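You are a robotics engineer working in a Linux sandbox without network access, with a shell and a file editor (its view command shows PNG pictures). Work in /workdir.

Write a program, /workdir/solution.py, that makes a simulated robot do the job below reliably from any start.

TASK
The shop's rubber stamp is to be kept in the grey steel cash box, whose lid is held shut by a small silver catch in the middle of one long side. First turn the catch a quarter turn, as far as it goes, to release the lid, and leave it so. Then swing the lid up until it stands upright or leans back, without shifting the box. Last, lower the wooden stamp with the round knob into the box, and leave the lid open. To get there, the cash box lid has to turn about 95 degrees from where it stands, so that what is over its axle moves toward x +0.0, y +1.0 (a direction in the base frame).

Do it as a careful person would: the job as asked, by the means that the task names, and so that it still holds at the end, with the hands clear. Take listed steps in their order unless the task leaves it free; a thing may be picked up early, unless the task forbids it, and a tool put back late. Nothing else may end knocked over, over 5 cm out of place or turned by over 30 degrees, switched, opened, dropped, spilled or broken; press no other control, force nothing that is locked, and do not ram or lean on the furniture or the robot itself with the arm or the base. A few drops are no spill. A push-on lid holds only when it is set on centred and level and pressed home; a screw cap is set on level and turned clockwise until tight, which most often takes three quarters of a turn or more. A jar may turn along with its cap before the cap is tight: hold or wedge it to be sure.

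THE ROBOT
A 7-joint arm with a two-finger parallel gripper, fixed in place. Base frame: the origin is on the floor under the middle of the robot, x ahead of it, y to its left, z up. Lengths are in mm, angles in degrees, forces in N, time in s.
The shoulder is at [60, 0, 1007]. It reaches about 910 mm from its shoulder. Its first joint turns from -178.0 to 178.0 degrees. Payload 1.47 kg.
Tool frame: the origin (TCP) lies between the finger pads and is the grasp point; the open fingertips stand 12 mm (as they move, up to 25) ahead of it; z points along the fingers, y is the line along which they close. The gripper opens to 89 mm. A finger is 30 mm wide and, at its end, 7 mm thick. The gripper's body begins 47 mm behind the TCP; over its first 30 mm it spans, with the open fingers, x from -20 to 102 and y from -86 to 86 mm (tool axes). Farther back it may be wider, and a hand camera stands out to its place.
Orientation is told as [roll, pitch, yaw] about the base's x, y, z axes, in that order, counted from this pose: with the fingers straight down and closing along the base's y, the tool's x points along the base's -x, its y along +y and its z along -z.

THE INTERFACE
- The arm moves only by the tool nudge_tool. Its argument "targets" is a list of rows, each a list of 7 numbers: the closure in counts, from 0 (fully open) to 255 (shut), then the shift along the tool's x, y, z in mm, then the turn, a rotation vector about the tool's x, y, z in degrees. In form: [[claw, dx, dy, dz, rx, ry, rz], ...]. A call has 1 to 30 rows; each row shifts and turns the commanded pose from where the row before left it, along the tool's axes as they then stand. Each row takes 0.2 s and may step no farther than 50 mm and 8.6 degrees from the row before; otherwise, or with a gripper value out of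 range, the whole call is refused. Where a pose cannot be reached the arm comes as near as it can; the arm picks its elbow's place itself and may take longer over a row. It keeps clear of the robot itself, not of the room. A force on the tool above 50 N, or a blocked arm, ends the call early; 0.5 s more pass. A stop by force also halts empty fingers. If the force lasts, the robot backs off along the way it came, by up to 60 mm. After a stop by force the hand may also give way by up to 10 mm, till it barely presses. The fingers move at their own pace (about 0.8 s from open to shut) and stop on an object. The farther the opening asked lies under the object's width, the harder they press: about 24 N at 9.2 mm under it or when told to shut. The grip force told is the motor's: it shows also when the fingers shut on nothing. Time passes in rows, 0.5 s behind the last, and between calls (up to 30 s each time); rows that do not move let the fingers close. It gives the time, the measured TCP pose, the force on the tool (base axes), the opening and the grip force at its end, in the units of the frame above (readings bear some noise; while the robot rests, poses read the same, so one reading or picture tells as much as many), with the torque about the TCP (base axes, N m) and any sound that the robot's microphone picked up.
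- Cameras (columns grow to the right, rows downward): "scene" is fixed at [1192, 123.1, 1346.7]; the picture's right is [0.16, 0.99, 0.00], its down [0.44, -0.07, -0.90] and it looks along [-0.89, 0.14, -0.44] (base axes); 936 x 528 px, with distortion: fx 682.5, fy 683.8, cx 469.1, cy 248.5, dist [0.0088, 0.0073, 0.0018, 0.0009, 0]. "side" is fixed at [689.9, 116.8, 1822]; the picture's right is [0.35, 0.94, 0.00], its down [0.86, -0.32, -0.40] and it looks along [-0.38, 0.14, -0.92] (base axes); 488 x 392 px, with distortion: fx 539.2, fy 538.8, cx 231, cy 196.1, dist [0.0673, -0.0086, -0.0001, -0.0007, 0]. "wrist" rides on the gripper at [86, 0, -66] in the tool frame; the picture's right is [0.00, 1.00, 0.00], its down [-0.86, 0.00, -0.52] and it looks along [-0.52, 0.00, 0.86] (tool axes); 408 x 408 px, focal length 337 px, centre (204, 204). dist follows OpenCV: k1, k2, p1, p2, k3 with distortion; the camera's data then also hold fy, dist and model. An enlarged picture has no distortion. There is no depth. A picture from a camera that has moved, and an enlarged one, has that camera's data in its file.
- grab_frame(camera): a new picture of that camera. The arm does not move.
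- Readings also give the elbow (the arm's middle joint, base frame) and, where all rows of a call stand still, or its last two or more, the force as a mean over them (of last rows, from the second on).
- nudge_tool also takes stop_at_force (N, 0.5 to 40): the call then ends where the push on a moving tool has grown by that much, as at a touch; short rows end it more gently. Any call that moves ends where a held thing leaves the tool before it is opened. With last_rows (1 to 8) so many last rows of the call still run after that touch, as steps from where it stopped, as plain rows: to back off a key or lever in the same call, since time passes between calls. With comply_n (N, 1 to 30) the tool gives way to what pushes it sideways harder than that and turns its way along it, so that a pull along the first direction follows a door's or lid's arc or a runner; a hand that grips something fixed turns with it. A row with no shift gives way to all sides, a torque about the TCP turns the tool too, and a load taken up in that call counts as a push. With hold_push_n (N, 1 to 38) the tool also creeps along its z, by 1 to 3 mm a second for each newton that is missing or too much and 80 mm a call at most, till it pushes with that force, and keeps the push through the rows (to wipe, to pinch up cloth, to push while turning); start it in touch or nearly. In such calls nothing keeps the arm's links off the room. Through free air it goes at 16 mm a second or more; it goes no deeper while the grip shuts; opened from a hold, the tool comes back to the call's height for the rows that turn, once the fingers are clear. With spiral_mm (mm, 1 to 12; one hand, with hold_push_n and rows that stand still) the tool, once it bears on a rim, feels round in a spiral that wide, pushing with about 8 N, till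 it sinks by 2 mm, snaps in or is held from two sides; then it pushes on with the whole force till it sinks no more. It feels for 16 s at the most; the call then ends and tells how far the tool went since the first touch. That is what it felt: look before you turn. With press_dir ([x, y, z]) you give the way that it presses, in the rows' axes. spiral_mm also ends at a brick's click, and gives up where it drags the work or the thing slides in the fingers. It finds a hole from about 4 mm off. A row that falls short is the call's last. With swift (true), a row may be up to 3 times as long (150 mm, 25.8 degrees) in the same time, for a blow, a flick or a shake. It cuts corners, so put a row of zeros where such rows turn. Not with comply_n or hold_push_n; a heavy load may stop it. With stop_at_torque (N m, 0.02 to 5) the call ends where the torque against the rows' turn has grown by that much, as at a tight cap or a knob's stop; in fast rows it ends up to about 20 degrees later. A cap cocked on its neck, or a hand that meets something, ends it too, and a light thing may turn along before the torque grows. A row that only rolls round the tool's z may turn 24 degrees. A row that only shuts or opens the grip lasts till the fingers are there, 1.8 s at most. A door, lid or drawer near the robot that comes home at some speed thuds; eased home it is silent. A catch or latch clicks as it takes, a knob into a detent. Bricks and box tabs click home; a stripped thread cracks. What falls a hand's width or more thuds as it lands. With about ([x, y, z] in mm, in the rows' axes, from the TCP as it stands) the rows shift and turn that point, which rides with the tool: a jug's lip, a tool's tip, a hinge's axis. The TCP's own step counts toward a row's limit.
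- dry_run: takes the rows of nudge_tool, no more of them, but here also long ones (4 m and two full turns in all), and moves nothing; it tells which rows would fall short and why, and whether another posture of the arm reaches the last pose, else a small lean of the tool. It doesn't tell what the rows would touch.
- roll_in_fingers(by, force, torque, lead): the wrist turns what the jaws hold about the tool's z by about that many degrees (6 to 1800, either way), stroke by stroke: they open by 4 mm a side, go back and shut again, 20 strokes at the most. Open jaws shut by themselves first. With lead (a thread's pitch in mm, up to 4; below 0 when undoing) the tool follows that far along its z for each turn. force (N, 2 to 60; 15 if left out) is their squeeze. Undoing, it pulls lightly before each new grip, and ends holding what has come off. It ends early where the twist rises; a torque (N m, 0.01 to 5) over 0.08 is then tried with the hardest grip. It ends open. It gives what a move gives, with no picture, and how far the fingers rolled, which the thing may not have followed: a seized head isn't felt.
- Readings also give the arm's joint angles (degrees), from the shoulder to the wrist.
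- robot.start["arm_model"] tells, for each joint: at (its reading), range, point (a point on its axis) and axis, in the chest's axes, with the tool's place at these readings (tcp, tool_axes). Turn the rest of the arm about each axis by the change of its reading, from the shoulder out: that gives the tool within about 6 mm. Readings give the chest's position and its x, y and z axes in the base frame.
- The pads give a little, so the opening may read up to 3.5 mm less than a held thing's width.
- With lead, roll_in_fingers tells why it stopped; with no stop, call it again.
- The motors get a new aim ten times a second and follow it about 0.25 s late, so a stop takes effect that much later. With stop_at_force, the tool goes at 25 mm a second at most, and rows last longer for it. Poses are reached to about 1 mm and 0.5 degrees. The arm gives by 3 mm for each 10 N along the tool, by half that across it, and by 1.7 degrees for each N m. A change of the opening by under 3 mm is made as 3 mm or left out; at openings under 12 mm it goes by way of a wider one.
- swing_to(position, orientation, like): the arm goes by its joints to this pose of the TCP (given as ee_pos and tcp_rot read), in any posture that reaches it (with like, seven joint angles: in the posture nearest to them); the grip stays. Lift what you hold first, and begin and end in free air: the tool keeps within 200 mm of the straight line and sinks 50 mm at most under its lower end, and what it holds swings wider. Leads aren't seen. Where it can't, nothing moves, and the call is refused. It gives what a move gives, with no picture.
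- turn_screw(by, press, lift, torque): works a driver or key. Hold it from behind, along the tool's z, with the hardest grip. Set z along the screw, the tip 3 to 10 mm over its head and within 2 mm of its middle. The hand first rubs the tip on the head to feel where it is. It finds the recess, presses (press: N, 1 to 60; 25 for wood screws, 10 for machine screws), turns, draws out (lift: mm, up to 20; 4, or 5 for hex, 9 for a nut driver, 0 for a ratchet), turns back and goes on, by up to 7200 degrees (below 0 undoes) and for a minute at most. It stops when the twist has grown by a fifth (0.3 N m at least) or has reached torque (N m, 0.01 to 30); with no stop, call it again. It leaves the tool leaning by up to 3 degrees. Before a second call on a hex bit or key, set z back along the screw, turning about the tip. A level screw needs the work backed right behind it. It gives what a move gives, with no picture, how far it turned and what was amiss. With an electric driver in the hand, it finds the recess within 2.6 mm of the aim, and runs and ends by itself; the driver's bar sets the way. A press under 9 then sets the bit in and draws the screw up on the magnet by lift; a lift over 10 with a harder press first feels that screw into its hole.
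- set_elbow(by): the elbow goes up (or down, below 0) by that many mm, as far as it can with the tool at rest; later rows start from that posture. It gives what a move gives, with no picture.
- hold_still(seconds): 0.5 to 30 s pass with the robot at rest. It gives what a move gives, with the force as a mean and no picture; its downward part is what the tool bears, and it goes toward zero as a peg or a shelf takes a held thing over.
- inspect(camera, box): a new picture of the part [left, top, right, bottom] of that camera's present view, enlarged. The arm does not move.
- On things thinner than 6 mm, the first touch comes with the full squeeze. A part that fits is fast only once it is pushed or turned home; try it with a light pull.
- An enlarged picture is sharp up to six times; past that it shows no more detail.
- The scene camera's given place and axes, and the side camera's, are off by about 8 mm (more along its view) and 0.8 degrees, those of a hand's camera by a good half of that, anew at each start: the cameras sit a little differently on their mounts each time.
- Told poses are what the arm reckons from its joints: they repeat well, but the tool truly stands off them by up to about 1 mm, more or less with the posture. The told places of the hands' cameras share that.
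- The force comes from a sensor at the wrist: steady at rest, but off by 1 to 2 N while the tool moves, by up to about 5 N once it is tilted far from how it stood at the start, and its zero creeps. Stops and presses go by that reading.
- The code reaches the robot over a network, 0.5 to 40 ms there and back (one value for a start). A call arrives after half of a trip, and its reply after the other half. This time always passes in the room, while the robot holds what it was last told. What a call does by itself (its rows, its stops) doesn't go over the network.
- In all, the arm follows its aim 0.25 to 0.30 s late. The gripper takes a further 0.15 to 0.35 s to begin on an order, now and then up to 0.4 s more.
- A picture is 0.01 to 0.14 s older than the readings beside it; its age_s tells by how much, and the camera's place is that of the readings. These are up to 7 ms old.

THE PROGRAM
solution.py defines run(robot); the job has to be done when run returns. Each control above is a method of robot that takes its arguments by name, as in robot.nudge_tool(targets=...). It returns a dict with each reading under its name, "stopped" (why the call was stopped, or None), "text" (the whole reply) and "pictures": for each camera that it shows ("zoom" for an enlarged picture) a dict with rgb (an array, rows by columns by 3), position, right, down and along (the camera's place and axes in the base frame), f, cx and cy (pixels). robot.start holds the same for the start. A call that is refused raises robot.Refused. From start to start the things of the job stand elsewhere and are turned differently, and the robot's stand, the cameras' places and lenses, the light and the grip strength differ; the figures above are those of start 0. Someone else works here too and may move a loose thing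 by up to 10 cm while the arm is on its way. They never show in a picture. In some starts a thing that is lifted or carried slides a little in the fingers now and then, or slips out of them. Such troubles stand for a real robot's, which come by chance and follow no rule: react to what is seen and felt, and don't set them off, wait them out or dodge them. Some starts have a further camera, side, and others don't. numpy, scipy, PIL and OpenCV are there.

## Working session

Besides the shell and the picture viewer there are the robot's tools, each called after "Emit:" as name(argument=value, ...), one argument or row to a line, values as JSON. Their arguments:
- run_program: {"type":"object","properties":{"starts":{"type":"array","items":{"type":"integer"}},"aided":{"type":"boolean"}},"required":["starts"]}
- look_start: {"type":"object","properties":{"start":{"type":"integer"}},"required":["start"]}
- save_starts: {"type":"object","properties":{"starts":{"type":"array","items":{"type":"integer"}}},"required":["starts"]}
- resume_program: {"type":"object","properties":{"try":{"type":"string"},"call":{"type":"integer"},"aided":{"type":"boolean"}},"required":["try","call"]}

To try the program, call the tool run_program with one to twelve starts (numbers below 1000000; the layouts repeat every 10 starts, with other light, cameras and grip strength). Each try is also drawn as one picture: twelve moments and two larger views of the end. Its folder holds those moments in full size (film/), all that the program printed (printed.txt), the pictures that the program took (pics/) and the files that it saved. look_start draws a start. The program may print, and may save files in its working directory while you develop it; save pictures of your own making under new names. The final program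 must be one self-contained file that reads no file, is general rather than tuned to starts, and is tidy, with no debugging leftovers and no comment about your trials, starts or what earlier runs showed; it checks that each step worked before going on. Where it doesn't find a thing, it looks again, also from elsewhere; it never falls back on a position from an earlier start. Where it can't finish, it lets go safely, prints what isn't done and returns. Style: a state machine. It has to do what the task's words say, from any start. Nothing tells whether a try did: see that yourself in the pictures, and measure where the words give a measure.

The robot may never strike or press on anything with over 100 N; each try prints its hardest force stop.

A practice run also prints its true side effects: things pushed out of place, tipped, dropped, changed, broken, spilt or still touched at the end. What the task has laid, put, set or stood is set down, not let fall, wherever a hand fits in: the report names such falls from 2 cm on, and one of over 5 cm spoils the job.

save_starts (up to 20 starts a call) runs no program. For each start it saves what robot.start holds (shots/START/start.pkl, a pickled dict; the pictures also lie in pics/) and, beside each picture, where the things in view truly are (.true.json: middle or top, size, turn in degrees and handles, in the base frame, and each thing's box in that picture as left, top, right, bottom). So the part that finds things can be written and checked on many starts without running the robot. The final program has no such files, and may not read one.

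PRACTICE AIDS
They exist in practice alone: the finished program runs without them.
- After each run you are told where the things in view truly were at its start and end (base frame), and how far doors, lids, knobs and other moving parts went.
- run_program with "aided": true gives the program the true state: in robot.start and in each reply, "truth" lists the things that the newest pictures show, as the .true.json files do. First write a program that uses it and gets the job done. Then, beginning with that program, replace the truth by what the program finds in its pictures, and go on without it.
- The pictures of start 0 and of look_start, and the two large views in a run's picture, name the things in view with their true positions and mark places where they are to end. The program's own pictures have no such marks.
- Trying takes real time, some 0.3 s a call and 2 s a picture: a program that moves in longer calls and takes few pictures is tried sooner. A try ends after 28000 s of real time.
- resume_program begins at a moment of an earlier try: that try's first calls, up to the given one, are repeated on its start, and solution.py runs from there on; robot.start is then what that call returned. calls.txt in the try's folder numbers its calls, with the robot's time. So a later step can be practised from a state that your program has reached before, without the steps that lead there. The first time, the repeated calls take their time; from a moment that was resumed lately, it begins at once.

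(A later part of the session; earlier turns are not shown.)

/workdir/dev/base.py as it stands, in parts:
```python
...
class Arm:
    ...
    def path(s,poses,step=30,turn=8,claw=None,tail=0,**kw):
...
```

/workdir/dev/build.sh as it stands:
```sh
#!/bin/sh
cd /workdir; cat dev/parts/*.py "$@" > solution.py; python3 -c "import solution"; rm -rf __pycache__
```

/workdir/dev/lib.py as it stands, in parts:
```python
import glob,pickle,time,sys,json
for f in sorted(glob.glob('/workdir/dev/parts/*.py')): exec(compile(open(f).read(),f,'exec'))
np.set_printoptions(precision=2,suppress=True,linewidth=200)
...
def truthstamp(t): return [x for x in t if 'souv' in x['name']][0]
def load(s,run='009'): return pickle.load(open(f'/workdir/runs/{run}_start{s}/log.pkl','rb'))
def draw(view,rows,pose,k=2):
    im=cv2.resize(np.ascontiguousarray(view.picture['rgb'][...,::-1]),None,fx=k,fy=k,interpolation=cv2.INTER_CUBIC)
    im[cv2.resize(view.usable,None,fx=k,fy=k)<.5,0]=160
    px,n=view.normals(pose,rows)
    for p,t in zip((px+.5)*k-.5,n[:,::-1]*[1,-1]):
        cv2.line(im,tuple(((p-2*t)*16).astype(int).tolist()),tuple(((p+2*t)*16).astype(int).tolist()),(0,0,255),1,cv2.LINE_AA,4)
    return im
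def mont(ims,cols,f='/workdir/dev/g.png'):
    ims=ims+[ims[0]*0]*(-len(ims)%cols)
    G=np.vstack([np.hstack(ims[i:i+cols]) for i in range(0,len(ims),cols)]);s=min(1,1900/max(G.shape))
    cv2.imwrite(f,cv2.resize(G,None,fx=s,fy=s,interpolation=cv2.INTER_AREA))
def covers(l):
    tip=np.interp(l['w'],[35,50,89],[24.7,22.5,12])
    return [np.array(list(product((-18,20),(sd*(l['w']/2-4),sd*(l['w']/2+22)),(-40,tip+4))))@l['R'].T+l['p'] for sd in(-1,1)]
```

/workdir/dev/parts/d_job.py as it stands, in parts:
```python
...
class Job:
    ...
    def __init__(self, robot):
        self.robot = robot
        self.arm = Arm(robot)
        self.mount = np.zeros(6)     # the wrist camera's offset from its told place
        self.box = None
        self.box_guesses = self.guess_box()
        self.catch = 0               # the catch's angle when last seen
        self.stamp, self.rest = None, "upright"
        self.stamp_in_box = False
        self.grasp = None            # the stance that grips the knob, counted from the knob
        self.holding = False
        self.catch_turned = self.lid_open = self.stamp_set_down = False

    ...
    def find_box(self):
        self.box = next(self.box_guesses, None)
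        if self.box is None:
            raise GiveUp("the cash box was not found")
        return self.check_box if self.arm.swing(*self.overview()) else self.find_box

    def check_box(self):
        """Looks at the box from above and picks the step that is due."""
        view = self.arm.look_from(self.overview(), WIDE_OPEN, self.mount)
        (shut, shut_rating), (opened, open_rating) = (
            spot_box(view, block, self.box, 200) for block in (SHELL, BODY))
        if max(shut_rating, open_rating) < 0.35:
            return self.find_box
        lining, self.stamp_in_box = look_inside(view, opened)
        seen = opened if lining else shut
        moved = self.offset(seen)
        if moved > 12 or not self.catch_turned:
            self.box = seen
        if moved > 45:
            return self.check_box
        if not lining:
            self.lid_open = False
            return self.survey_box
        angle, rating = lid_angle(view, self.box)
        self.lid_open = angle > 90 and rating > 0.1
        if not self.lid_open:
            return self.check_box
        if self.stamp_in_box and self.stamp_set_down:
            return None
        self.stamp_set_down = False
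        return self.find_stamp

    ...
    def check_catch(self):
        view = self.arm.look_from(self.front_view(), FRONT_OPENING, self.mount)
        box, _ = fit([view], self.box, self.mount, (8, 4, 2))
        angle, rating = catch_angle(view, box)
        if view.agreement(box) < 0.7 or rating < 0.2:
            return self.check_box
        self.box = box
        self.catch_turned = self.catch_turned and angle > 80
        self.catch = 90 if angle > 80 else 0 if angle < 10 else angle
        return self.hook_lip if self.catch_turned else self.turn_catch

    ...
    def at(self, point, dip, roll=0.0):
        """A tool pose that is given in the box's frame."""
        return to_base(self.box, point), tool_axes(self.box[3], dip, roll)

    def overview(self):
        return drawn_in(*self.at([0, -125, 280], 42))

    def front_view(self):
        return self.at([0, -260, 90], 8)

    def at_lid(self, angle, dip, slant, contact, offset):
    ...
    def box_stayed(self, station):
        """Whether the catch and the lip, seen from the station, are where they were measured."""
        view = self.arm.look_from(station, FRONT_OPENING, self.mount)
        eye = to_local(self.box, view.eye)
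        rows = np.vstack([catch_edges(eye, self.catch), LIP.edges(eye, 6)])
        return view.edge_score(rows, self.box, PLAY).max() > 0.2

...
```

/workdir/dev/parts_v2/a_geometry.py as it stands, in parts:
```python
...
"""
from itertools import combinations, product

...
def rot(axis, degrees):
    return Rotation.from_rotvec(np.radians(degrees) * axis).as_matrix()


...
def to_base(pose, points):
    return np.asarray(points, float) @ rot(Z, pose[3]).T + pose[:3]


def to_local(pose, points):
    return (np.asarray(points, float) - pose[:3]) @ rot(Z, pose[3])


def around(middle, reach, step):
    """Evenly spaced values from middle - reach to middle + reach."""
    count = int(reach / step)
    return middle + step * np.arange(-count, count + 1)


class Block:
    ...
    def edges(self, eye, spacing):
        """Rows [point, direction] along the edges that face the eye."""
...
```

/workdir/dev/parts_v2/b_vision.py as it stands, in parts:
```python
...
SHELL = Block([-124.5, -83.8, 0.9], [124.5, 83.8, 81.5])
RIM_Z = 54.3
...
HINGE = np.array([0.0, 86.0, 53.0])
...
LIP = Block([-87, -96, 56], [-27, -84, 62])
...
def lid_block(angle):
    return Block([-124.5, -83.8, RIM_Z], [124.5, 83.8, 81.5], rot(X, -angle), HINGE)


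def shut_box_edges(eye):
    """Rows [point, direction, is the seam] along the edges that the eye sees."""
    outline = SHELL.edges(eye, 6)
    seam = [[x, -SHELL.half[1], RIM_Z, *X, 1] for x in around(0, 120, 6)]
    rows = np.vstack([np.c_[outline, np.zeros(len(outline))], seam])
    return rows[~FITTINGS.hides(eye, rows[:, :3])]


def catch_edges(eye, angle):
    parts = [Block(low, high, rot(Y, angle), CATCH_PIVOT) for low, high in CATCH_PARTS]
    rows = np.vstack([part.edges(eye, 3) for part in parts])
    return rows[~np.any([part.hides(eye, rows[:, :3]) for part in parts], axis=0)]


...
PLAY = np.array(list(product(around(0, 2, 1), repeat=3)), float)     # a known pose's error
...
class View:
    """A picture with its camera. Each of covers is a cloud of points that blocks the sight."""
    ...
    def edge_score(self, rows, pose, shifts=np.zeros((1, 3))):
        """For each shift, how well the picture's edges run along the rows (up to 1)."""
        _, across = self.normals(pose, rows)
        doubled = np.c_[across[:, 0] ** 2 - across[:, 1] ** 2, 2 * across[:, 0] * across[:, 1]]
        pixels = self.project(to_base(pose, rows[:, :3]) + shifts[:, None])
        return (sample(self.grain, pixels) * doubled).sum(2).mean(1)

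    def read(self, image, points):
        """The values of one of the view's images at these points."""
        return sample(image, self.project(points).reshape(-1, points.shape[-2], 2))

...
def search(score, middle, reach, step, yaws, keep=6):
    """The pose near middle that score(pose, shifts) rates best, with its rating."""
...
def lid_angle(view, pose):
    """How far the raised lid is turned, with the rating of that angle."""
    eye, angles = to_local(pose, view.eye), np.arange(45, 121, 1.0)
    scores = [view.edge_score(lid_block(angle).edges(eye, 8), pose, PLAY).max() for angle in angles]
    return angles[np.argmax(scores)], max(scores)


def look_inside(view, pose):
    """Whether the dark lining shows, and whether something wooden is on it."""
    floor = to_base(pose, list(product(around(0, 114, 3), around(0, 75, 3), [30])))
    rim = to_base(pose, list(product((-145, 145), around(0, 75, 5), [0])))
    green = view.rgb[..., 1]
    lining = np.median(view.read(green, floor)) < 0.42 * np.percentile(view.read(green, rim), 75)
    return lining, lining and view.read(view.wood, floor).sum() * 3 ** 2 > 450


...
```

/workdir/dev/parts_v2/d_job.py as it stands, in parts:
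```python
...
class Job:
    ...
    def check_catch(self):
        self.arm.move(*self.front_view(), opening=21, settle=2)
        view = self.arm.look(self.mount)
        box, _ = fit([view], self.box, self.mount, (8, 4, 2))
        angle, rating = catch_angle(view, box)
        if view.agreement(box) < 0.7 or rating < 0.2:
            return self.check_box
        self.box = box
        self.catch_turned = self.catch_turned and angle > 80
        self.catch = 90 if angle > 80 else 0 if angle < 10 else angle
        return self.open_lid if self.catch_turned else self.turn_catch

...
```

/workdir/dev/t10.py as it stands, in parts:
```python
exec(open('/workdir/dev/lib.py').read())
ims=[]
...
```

Emit:
run_program(
  starts=[202,208,209],
  aided=true,
)

```text
start 202: the program ran to its end; ended at 135 s after 67 calls; force stops 0; side effects: none; picture: runs/017_start202/film.png
truly, at the start (base frame, mm): cash box catch middle [566.0, 221.0, 844.0], turned to 0.0 degrees (shut 0.0, open 90.0); cash box lid middle [542.0, 309.0, 876.0], turned to -0.0 degrees (shut 0.0, open 105.0); souvenir stamp middle [212.0, 351.0, 839.0], turned -33.0 degrees
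truly, at the end (base frame, mm): cash box catch middle [571.0, 222.0, 833.0], turned to 90.0 degrees (shut 0.0, open 90.0); cash box lid middle [514.0, 439.0, 934.0], turned to 105.0 degrees (shut 0.0, open 105.0); souvenir stamp middle [531.0, 309.0, 843.0], turned -37.0 degrees; cash box top [543.0, 312.0, 804.0], turned 12.0 degrees; cash box middle [543.0, 313.0, 828.0], turned 12.0 degrees
truly, parts that move: cash box catch turns from 0 (shut) to 90 (open) degrees: 0 at the start, 0 to 90 on the way, 90 at the end; cash box lid turns from 0 (shut) to 105 (open) degrees: -0 at the start, -0 to 105 on the way, 105 at the end; cupboard door turns from 0 (shut) to 108 (open) degrees: 0 at the start, 0 to 0 on the way, 0 at the end; ink pad lid turns from 0 (shut) to 120 (open) degrees: -0 at the start, -0 to -0 on the way, -0 at the end; bath start key slides from 0 (shut) to 3 (open) mm: -0 at the start, -0 to -0 on the way, -0 at the end; printer power switch slides from 0 (shut) to 10 (open) mm: 0 at the start, 0 to 0 on the way, 0 at the end; bath timer dial turns from 0 (shut) to 180 (open) degrees: 0 at the start, 0 to 0 on the way, 0 at the end; print key slides from 0 (shut) to 3 (open) mm: -0 at the start, -0 to -0 on the way, -0 at the end
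Stopped, as it took too many attempts to check box. Not done: opening the lid.
find_box check_box survey_box check_catch turn_catch check_catch hook_lip swing_lid check_box find_stamp reach_stamp grasp_stamp carry_stamp set_down release rise check_box check_box check_box check_box check_box check_box

start 208: the program ran to its end; ended at 120 s after 57 calls; force stops 0; side effects: none; picture: runs/017_start208/film.png
truly, at the start (base frame, mm): cash box catch middle [519.0, 305.0, 844.0], turned to 0.0 degrees (shut 0.0, open 90.0); cash box lid middle [539.0, 394.0, 876.0], turned to -0.0 degrees (shut 0.0, open 105.0); souvenir stamp middle [312.0, 356.0, 839.0], turned -10.0 degrees
truly, at the end (base frame, mm): cash box catch middle [524.0, 304.0, 833.0], turned to 90.0 degrees (shut 0.0, open 90.0); cash box lid middle [575.0, 522.0, 934.0], turned to 105.0 degrees (shut 0.0, open 105.0); souvenir stamp middle [531.0, 400.0, 843.0], turned -10.0 degrees; cash box top [541.0, 396.0, 804.0], turned -16.0 degrees; cash box middle [542.0, 397.0, 828.0], turned -16.0 degrees; ink pad lid middle [475.0, 612.0, 815.0], turned to -0.0 degrees (shut 0.0, open 120.0); ink pad middle [475.0, 615.0, 806.0], turned 0.0 degrees
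truly, parts that move: cash box catch turns from 0 (shut) to 90 (open) degrees: 0 at the start, 0 to 90 on the way, 90 at the end; cash box lid turns from 0 (shut) to 105 (open) degrees: -0 at the start, -0 to 105 on the way, 105 at the end; ink pad lid turns from 0 (shut) to 120 (open) degrees: -0 at the start, -0 to -0 on the way, -0 at the end; cupboard door turns from 0 (shut) to 108 (open) degrees: 0 at the start, 0 to 0 on the way, 0 at the end; top stock unit drawer slides from 0 (shut) to 515 (open) mm: 0 at the start, 0 to 0 on the way, 0 at the end; bath start key slides from 0 (shut) to 3 (open) mm: -0 at the start, -0 to -0 on the way, -0 at the end; bath timer dial turns from 0 (shut) to 180 (open) degrees: 0 at the start, 0 to 0 on the way, 0 at the end; printer power switch slides from 0 (shut) to 10 (open) mm: 0 at the start, 0 to 0 on the way, 0 at the end
Done: the catch is turned, the lid is open and the stamp is in the box.

start 209: the program ran to its end; ended at 118 s after 59 calls; force stops 0; side effects: none; picture: runs/017_start209/film.png
truly, at the start (base frame, mm): cash box catch middle [563.0, 257.0, 844.0], turned to 0.0 degrees (shut 0.0, open 90.0); cash box lid middle [558.0, 347.0, 876.0], turned to -0.0 degrees (shut 0.0, open 105.0); souvenir stamp middle [260.0, 286.0, 839.0], turned -104.0 degrees
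truly, at the end (base frame, mm): cash box catch middle [567.0, 256.0, 833.0], turned to 90.0 degrees (shut 0.0, open 90.0); cash box lid middle [558.0, 480.0, 934.0], turned to 105.0 degrees (shut 0.0, open 105.0); souvenir stamp middle [549.0, 351.0, 843.0], turned -104.0 degrees; cash box top [560.0, 350.0, 804.0], turned 0.0 degrees; cash box middle [560.0, 351.0, 828.0], turned 0.0 degrees; ink pad lid middle [475.0, 562.0, 815.0], turned to -0.0 degrees (shut 0.0, open 120.0); ink pad middle [475.0, 565.0, 806.0], turned 0.0 degrees
truly, parts that move: cash box catch turns from 0 (shut) to 90 (open) degrees: 0 at the start, 0 to 90 on the way, 90 at the end; cash box lid turns from 0 (shut) to 105 (open) degrees: -0 at the start, -0 to 105 on the way, 105 at the end; ink pad lid turns from 0 (shut) to 120 (open) degrees: -0 at the start, -0 to -0 on the way, -0 at the end; cupboard door turns from 0 (shut) to 108 (open) degrees: 0 at the start, 0 to 0 on the way, 0 at the end; parcel scale tare button slides from 0 (shut) to 2 (open) mm: -0 at the start, -0 to -0 on the way, -0 at the end; bath start key slides from 0 (shut) to 3 (open) mm: -0 at the start, -0 to -0 on the way, -0 at the end; printer power switch slides from 0 (shut) to 10 (open) mm: 0 at the start, 0 to 0 on the way, 0 at the end; bath timer dial turns from 0 (shut) to 180 (open) degrees: 0 at the start, 0 to 0 on the way, 0 at the end
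Done: the catch is turned, the lid is open and the stamp is in the box.
find_box check_box check_box survey_box check_catch turn_catch check_catch hook_lip swing_lid check_box find_stamp reach_stamp grasp_stamp carry_stamp set_down release rise check_box
```

```bash
cd /workdir && for s in 202 208 209; do echo == $s; grep -v "^    " runs/017_start$s/trace.txt | sed -E 's/  \{.*//; s/ [0-9.]+s$//' | awk '/STATE (reach|grasp)_stamp/{exit} {print}' | head -52 | tr -d '\n' | sed 's/STATE/\n/g; s/  -> / /g'; echo; done
```

```text
== 202

 find_box  spot_box ([549.0, 326.0, 800.0, 12.0],0.85)
 check_box  spot_box ([544.0, 317.0, 800.0, 12.0],0.70)  spot_box ([529.0, 318.0, 800.0, 9.3],0.43)  look_inside (False,False)
 survey_box  spot_box ([545.0, 311.0, 800.0, 13.3],0.72)  fit ([546.7, 314.2, 800.1, 11.9],[0.0, 1.2, 6.1, -0.6, -0.2, 0.0])  spot_box ([548.0, 309.0, 800.0, 10.7],0.49)  fit ([547.6, 308.7, 800.1, 12.2],[1.2, -0.2, 1.2, -0.3, -0.0, 0.3])  spot_box ([547.0, 312.0, 800.0, 12.7],0.77)  fit ([547.8, 308.9, 800.1, 11.9],[-0.0, 3.0, 2.3, -0.3, -0.1, 0.1])  fit ([543.6, 312.9, 799.9, 12.2],[-2.2, 0.4, 6.0, -0.3, 0.0, 0.3])  agreement 0.90  agreement 0.99  agreement 0.96
 check_catch  fit ([543.5, 312.9, 799.9, 12.2],[-2.2, 0.4, 6.0, -0.3, 0.0, 0.3])  catch_angle (3,0.44)  agreement 0.96
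 turn_catch  box_stayed True
 check_catch  fit ([543.7, 312.8, 799.9, 12.3],[-2.2, 0.4, 6.0, -0.3, 0.0, 0.3])  catch_angle (90,0.44)  agreement 0.95
 hook_lip  box_stayed True
 swing_lid
 check_box  spot_box ([533.7, 313.8, 799.9, 12.0],0.46)  spot_box ([545.7, 312.8, 799.9, 12.7],0.66)  look_inside (True,False)  lid_angle (105.00,0.24)
 find_stamp  spot_stamp upright -> ([212.9, 350.9, 799.9, 146.7],0.53)
== 208

 find_box  spot_box ([542.0, 387.0, 800.0, -15.3],0.80)
 check_box  spot_box ([540.0, 393.0, 800.0, -14.0],0.73)  spot_box ([555.0, 402.0, 800.0, -16.0],0.52)  look_inside (False,False)
 survey_box  spot_box ([539.0, 394.0, 800.0, -14.0],0.71)  fit ([541.9, 393.5, 800.0, -15.5],[0.0, 0.3, 1.0, -0.2, -0.2, 0.1])  spot_box ([537.0, 397.0, 800.0, -16.0],0.48)  fit ([537.9, 394.1, 800.0, -15.6],[0.5, -0.1, 0.5, 0.1, -0.0, -0.1])  spot_box ([539.0, 391.0, 800.0, -16.0],0.67)  fit ([539.9, 392.9, 799.9, -15.6],[-0.0, -1.8, -1.4, 0.2, 0.1, -0.1])  fit ([540.9, 396.2, 799.6, -15.7],[-0.4, -3.4, 1.7, 0.1, -0.0, -0.1])  agreement 0.90  agreement 1.00  agreement 0.96
 check_catch  fit ([541.1, 396.3, 799.6, -15.6],[-0.4, -3.4, 1.7, 0.1, -0.0, -0.1])  catch_angle (3,0.42)  agreement 0.99
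 turn_catch  box_stayed True
 check_catch  fit ([541.0, 395.7, 799.6, -15.6],[-0.4, -3.4, 1.7, 0.1, -0.0, -0.1])  catch_angle (90,0.52)  agreement 0.94
 hook_lip  box_stayed True
 swing_lid
 check_box  spot_box ([532.0, 400.7, 799.6, -15.3],0.42)  spot_box ([539.0, 396.7, 799.6, -16.7],0.66)  look_inside (True,False)  lid_angle (105.00,0.25)
 find_stamp  spot_stamp upright -> ([312.3, 356.4, 799.6, 170.0],0.41)
== 209

 find_box  spot_box ([571.0, 393.0, 800.0, -0.7],0.60)
 check_box  spot_box ([560.0, 348.0, 800.0, 0.7],0.71)  spot_box ([545.0, 358.0, 800.0, -2.0],0.45)  look_inside (False,False)
 check_box  spot_box ([560.0, 354.0, 800.0, 0.0],0.71)  spot_box ([566.0, 361.0, 800.0, 0.0],0.60)  look_inside (False,False)
 survey_box  spot_box ([558.0, 352.0, 800.0, 0.0],0.71)  fit ([560.7, 352.7, 800.0, -0.2],[-0.0, -0.3, -1.3, -0.5, -0.4, 0.1])  spot_box ([558.0, 353.0, 800.0, -0.7],0.49)  fit ([559.7, 352.6, 800.0, -0.2],[-0.9, 0.2, -0.9, -0.3, -0.1, 0.3])  spot_box ([560.0, 349.0, 800.0, -1.3],0.67)  fit ([559.4, 352.1, 799.9, -0.1],[0.0, -1.6, -1.3, -0.1, -0.2, 0.3])  fit ([559.7, 350.3, 799.7, 0.1],[0.8, 0.0, -2.2, -0.1, -0.2, 0.4])  agreement 0.90  agreement 0.99  agreement 0.96
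 check_catch  fit ([559.7, 350.2, 799.7, 0.2],[0.8, 0.0, -2.2, -0.1, -0.2, 0.4])  catch_angle (3,0.45)  agreement 0.98
 turn_catch  box_stayed True
 check_catch  fit ([559.3, 350.2, 799.7, -0.0],[0.8, 0.0, -2.2, -0.1, -0.2, 0.4])  catch_angle (87,0.40)  agreement 0.95
 hook_lip  box_stayed True
 swing_lid
 check_box  spot_box ([571.3, 354.2, 799.7, 0.7],0.43)  spot_box ([559.3, 349.2, 799.7, 0.0],0.60)  look_inside (True,False)  lid_angle (102.00,0.27)
 find_stamp  spot_stamp upright -> ([259.9, 285.7, 799.7, 76.7],0.55)
```

```bash
cd /workdir && grep "lid_angle" runs/017_start202/trace.txt | tr '\n' ' '; echo; cat > dev/lid1.py <<'E'
exec(open('/workdir/dev/lib.py').read())
L=load(202,'017');l=L[-1];m=np.array([-2.2,0.4,6.0,-0.3,0,0.3]);b=np.array([543.7,312.8,799.9,12.3])
v=View(l['pic'],m,covers(l));eye=to_local(b,v.eye)
A=np.arange(45,121,3.);print([(int(a),round(float(v.edge_score(lid_block(a).edges(eye,8),b,PLAY).max()),2)) for a in A])
a,_=lid_angle(v,b)
mont([draw(v,lid_block(x).edges(eye,8),b) for x in (a,105)],2)
E
python3 dev/lid1.py
```

```text
  lid_angle  -> (105.00,0.24) 0.1s   lid_angle  -> (54.00,0.25) 0.2s   lid_angle  -> (54.00,0.25) 0.1s   lid_angle  -> (54.00,0.25) 0.2s   lid_angle  -> (54.00,0.27) 0.2s   lid_angle  -> (54.00,0.27) 0.2s   lid_angle  -> (54.00,0.25) 0.2s 
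[(45, 0.09), (48, 0.05), (51, 0.08), (54, 0.25), (57, 0.1), (60, 0.13), (63, 0.14), (66, 0.11), (69, 0.11), (72, 0.11), (75, 0.11), (78, 0.1), (81, 0.1), (84, 0.1), (87, 0.11), (90, 0.13), (93, 0.13), (96, 0.12), (99, 0.16), (102, 0.23), (105, 0.24), (108, 0.23), (111, 0.17), (114, 0.16), (117, 0.15), (120, 0.15)]
```

View /workdir/dev/g.png

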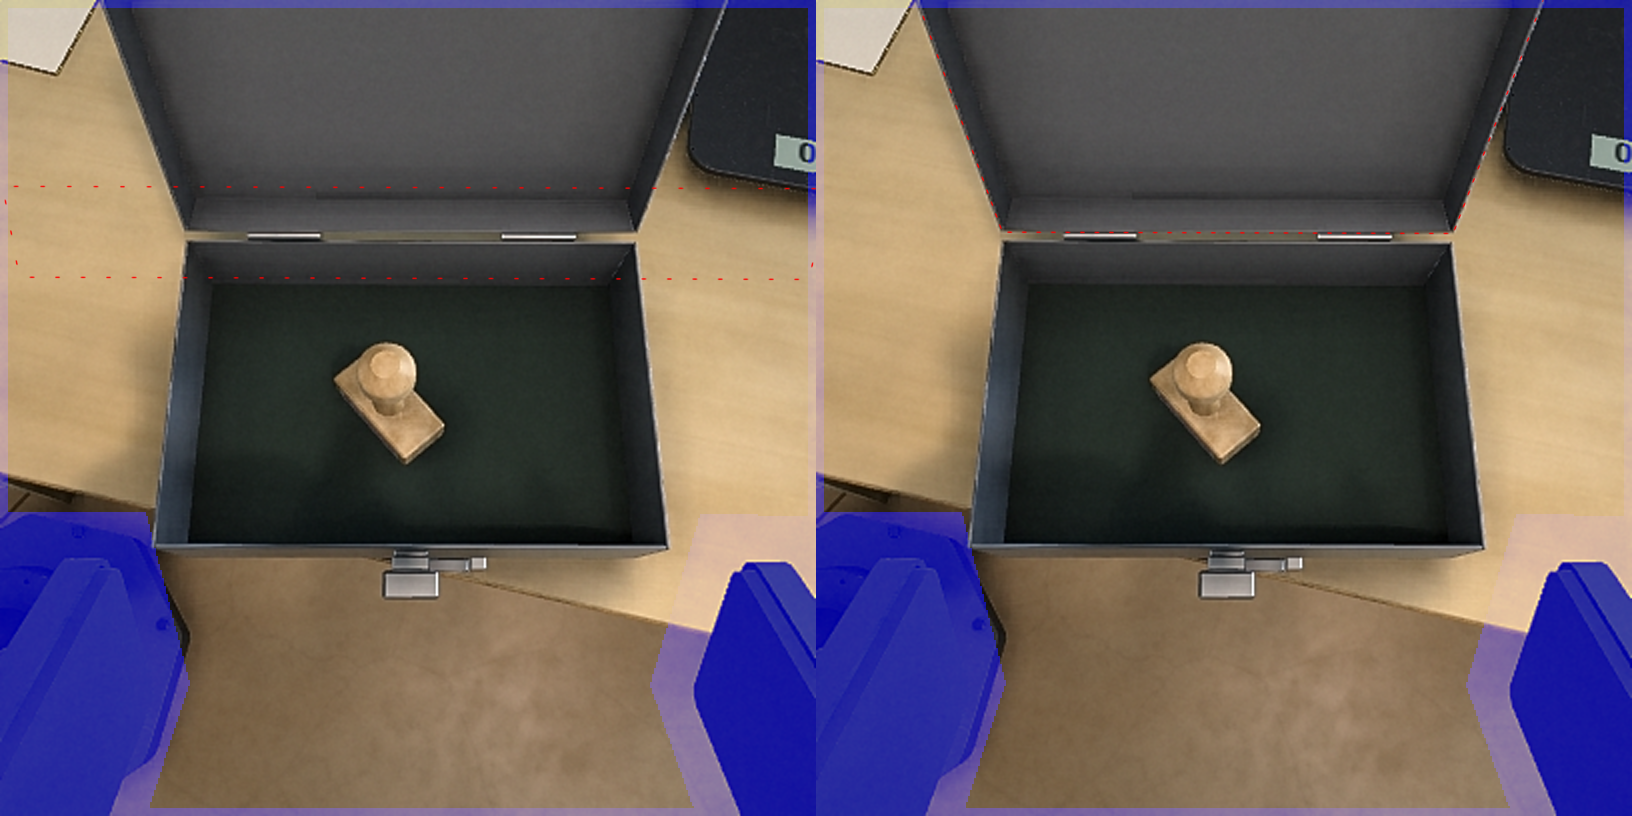

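```bash
cd /workdir && python3 - <<'E'
def sub(f,a,b):
    s=open(f).read(); assert s.count(a)==1,(f,a,s.count(a)); open(f,'w').write(s.replace(a,b))
a='dev/parts/a_geometry.py';b='dev/parts/b_vision.py';d='dev/parts/d_job.py'
sub(a,'''def shut_box_edges(eye):''','''def lid_side_edges(angle):
    """Rows [point, direction] along the short sides of the lid's rim, from the hinge on."""
    turn = rot(X, -angle)
    points = np.array(list(product(SHELL.half[0] * np.array([-1, 1]), range(76, -30, -4), [RIM_Z])))
    return np.c_[(points - HINGE) @ turn.T + HINGE, np.tile(turn @ Y, (len(points), 1))]


def shut_box_edges(eye):''')
sub(a,'import combinations, product','import combinations, cycle, product')
sub(b,'''    eye, angles = to_local(pose, view.eye), np.arange(45, 121, 1.0)
    scores = [view.edge_score(lid_block(angle).edges(eye, 8), pose, PLAY).max() for angle in angles]
''','''    angles = np.arange(45, 121, 1.0)
    scores = [view.edge_score(lid_side_edges(angle), pose, PLAY).max() for angle in angles]
''')
sub(d,'''        self.catch = 0  ''','''        self.aside, self.asides = 0, cycle((-35, 25, 0))
        self.catch = 0  ''')
sub(d,'''        self.lid_open = angle > 90 and rating > 0.1
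        if not self.lid_open:
            return self.check_box
''','''        self.lid_open = angle > 90 and rating > 0.2
        if not self.lid_open:
            return self.look_again()
''')
sub(d,'''< 0.55:
            return self.check_box
''','''< 0.55:
            return self.look_again()
''')
sub(d,'''or rating < 0.2:
            return self.check_box
''','''or rating < 0.2:
            return self.look_again()
''')
sub(d,'self.at([0, -125, 280], 42)','self.at([self.aside, -125, 280], 42)')
sub(d,'''        return self.at([0, -260, 90], 8)
''','''        return self.at([self.aside, -260, 90], 8)

    def look_again(self):
        """The state that looks at the box anew, with the viewpoints moved to one side."""
        self.aside = next(self.asides)
        return self.check_box
''')
E
cat > dev/margins.py <<'E'
exec(open('/workdir/dev/lib.py').read())
import re,os
from multiprocessing import Pool
def one(d):
    cv2.setNumThreads(1)
    L=pickle.load(open(d+'/log.pkl','rb'));out=[];b=None;m=np.zeros(6);turned=opened=put=False;tag=d.split('/')[-1].replace('_start','/');shutviews=[]
    for line in open(d+'/trace.txt'):
        if line.startswith('STATE'):
            st=line.split()[1]
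            if st in('open_lid','swing_lid'): opened=True
            if st=='set_down': put=True
            if st=='carry_stamp': put=None
        if line.startswith('    pic'): l=L[int(line.split()[1])]
        if line.startswith('  fit'):
            b,m=map(np.array,eval(re.search(r'\(.*\)',line)[0]))
        V=lambda l:View(l['pic'],m,covers(l))
        if line.startswith('  lid_angle'):
            v=V(l);A=np.arange(45,121);S=np.array([v.edge_score(lid_side_edges(a),b,PLAY).max() for a in A])
            out+=[('lid angle',A[S.argmax()]),('lid true',S[A>90].max()),('lid false',S[A<=90].max()),('lid margin',S[A>90].max()-S[A<=90].max())]
        if line.startswith('  catch_angle'):
            v=V(l);e=to_local(b,v.eye);A=np.arange(-15,106,3);S=np.array([v.edge_score(catch_edges(e,a),b,PLAY).max() for a in A])
            ok=A>80 if turned else A<10;k='turned' if turned else 'shut'
            out+=[(f'catch {k} true',S[ok].max()),(f'catch {k} margin',S[ok].max()-S[~ok].max())]
        if line.startswith('  box_stayed'):
            v=V(l);e=to_local(b,v.eye);out+=[(f'stayed {turned}',v.edge_score(np.vstack([catch_edges(e,90*turned),LIP.edges(e,6)]),b,PLAY).max())];turned=True
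        if line.startswith('  look_inside'):
            shutviews.append((l,opened,put))
    for l,o,p in shutviews:
        v=V(l);floor=to_base(b,list(product(around(0,114,3),around(0,75,3),[30])));rim=to_base(b,list(product((-145,145),around(0,75,5),[0])));g=v.rgb[...,1]
        out+=[(f'lining open={o}',np.median(v.read(g,floor))/np.percentile(v.read(g,rim),75))]
        if o and p is not None: out+=[(f'wood put={p}',v.read(v.wood,floor).sum()*9)]
    return [(k,float(x),tag) for k,x in out]
D=[os.path.dirname(f) for f in sorted(glob.glob(f'/workdir/runs/{sys.argv[1]}/trace.txt')) if 'STATE' in open(f).read()]
R=sum(Pool(min(8,os.cpu_count())).map(one,D),[]);print(len(D),'runs')
for k in sorted({r[0] for r in R}):
    v=sorted((r[1],r[2]) for r in R if r[0]==k);x=np.array([a for a,_ in v])
    print(f'{k:20} n{len(v):3} mean {x.mean():.2f} sd {x.std():.2f} min {v[0][0]:.2f} ({v[0][1]}) max {v[-1][0]:.2f} ({v[-1][1]})')
E
OMP_NUM_THREADS=1 python3 dev/margins.py '01*'
```

```text
Traceback (most recent call last):
  File "<stdin>", line 4, in <module>
  File "<stdin>", line 2, in sub
AssertionError: ('dev/parts/a_geometry.py', 'def shut_box_edges(eye):', 0)
multiprocessing.pool.RemoteTraceback: 
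"""
Traceback (most recent call last):
  File "/workdir/dev/margins.py", line 18, in one
    v=V(l);A=np.arange(45,121);S=np.array([v.edge_score(lid_side_edges(a),b,PLAY).max() for a in A])
                                                        ^^^^^^^^^^^^^^
NameError: name 'lid_side_edges' is not defined
"""

The above exception was the direct cause of the following exception:

Traceback (most recent call last):
  File "/workdir/dev/margins.py", line 34, in <module>
    R=sum(Pool(min(8,os.cpu_count())).map(one,D),[]);print(len(D),'runs')
          ~~~~~~~~~~~~~~~~~~~~~~~~~~~~~~~^^^^^^^
NameError: name 'lid_side_edges' is not defined
```

```bash
cd /workdir && cat > dev/ed.py <<'E'
import glob
def sub(a,b):
    F=[f for f in glob.glob('/workdir/dev/parts/*.py') if a in open(f).read()]
    assert len(F)==1,(a,F)
    s=open(F[0]).read(); assert s.count(a)==1,(a,s.count(a)); open(F[0],'w').write(s.replace(a,b))
E
python3 - <<'E'
exec(open('/workdir/dev/ed.py').read())
sub('''def shut_box_edges(eye):''','''def lid_side_edges(angle):
    """Rows [point, direction] along the short sides of the lid's rim, from the hinge on."""
    turn = rot(X, -angle)
    points = np.array(list(product(SHELL.half[0] * np.array([-1, 1]), range(76, -30, -4), [RIM_Z])))
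    return np.c_[(points - HINGE) @ turn.T + HINGE, np.tile(turn @ Y, (len(points), 1))]


def shut_box_edges(eye):''')
sub('import combinations, product','import combinations, cycle, product')
sub('''    eye, angles = to_local(pose, view.eye), np.arange(45, 121, 1.0)
    scores = [view.edge_score(lid_block(angle).edges(eye, 8), pose, PLAY).max() for angle in angles]
''','''    angles = np.arange(45, 121, 1.0)
    scores = [view.edge_score(lid_side_edges(angle), pose, PLAY).max() for angle in angles]
''')
sub('''        self.catch = 0  ''','''        self.aside, self.asides = 0, cycle((-35, 25, 0))
        self.catch = 0  ''')
sub('''        self.lid_open = angle > 90 and rating > 0.1
        if not self.lid_open:
            return self.check_box
''','''        self.lid_open = angle > 90 and rating > 0.2
        if not self.lid_open:
            return self.look_again()
''')
sub('''< 0.55:
            return self.check_box
''','''< 0.55:
            return self.look_again()
''')
sub('''or rating < 0.2:
            return self.check_box
''','''or rating < 0.2:
            return self.look_again()
''')
sub('self.at([0, -125, 280], 42)','self.at([self.aside, -125, 280], 42)')
sub('''        return self.at([0, -260, 90], 8)
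''','''        return self.at([self.aside, -260, 90], 8)

    def look_again(self):
        """The state that looks at the box anew, with the viewpoints moved to one side."""
        self.aside = next(self.asides)
        return self.check_box
''')
E
OMP_NUM_THREADS=1 python3 dev/margins.py '01*' 2>&1 | tail -20
```

```text
36 runs
catch shut margin    n 36 mean 0.25 sd 0.03 min 0.15 (012/43) max 0.33 (014/103)
catch shut true      n 36 mean 0.42 sd 0.03 min 0.35 (014/42) max 0.48 (014/103)
catch turned margin  n 36 mean 0.16 sd 0.03 min 0.08 (012/43) max 0.22 (017/208)
catch turned true    n 36 mean 0.45 sd 0.03 min 0.39 (012/43) max 0.52 (017/208)
lid angle            n 87 mean 105.68 sd 0.70 min 105.00 (010/22) max 107.00 (017/202)
lid false            n 87 mean 0.12 sd 0.05 min 0.05 (015/3) max 0.30 (011/35)
lid margin           n 87 mean 0.62 sd 0.08 min 0.41 (011/35) max 0.75 (011/33)
lid true             n 87 mean 0.74 sd 0.04 min 0.66 (017/208) max 0.81 (014/44)
lining open=False    n 41 mean 0.96 sd 0.02 min 0.87 (017/209) max 1.00 (011/32)
lining open=True     n 87 mean 0.23 sd 0.03 min 0.18 (015/8) max 0.30 (011/35)
stayed False         n 36 mean 0.31 sd 0.03 min 0.25 (010/23) max 0.36 (011/30)
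stayed True          n 36 mean 0.31 sd 0.02 min 0.26 (014/41) max 0.36 (015/7)
wood put=False       n 36 mean 0.00 sd 0.00 min 0.00 (010/22) max 0.00 (012/83)
wood put=True        n 40 mean 2399.38 sd 219.26 min 1752.44 (015/1) max 2797.36 (015/6)
```

```bash
cd /workdir && python3 - <<'E'
s=open('dev/margins.py').read()
s=s.replace(";turned=True\n","""
            rg=np.random.default_rng(len(out)+len(tag)+int(abs(b[0])*10))
            for _ in range(40):
                q=b+np.r_[rg.uniform(10,100)*rot(Z,rg.uniform(0,360))@X,0];e=to_local(q,v.eye)
                out+=[(f'moved {turned}',v.edge_score(np.vstack([catch_edges(e,90*turned),LIP.edges(e,6)]),q,PLAY).max())]
            turned=True
""")
s+="\nx=np.array([r[1] for r in R if r[0].startswith('moved')]);print([(t,round((x>t).mean(),3)) for t in (.14,.16,.18,.2)])\n"
open('dev/margins2.py','w').write(s)
E
OMP_NUM_THREADS=1 python3 dev/margins2.py '01*' 2>&1 | grep "moved\|^\["
```

```text
moved False          n1440 mean 0.07 sd 0.04 min -0.02 (011/36) max 0.27 (015/2)
moved True           n1440 mean 0.07 sd 0.05 min -0.04 (015/4) max 0.32 (014/103)
[(0.14, np.float64(0.09)), (0.16, np.float64(0.051)), (0.18, np.float64(0.036)), (0.2, np.float64(0.023))]
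```

```bash
cd /workdir && python3 - <<'E'
exec(open('/workdir/dev/ed.py').read())
sub('angle > 90 and rating > 0.2','angle > 90 and rating > 0.35')
sub('< 0.42 * np.percentile','< 0.55 * np.percentile')
sub('self.box, PLAY).max() > 0.2','self.box, PLAY).max() > 0.18')
E
dev/build.sh dev/trace_part.py
```

```text
(no output)
```

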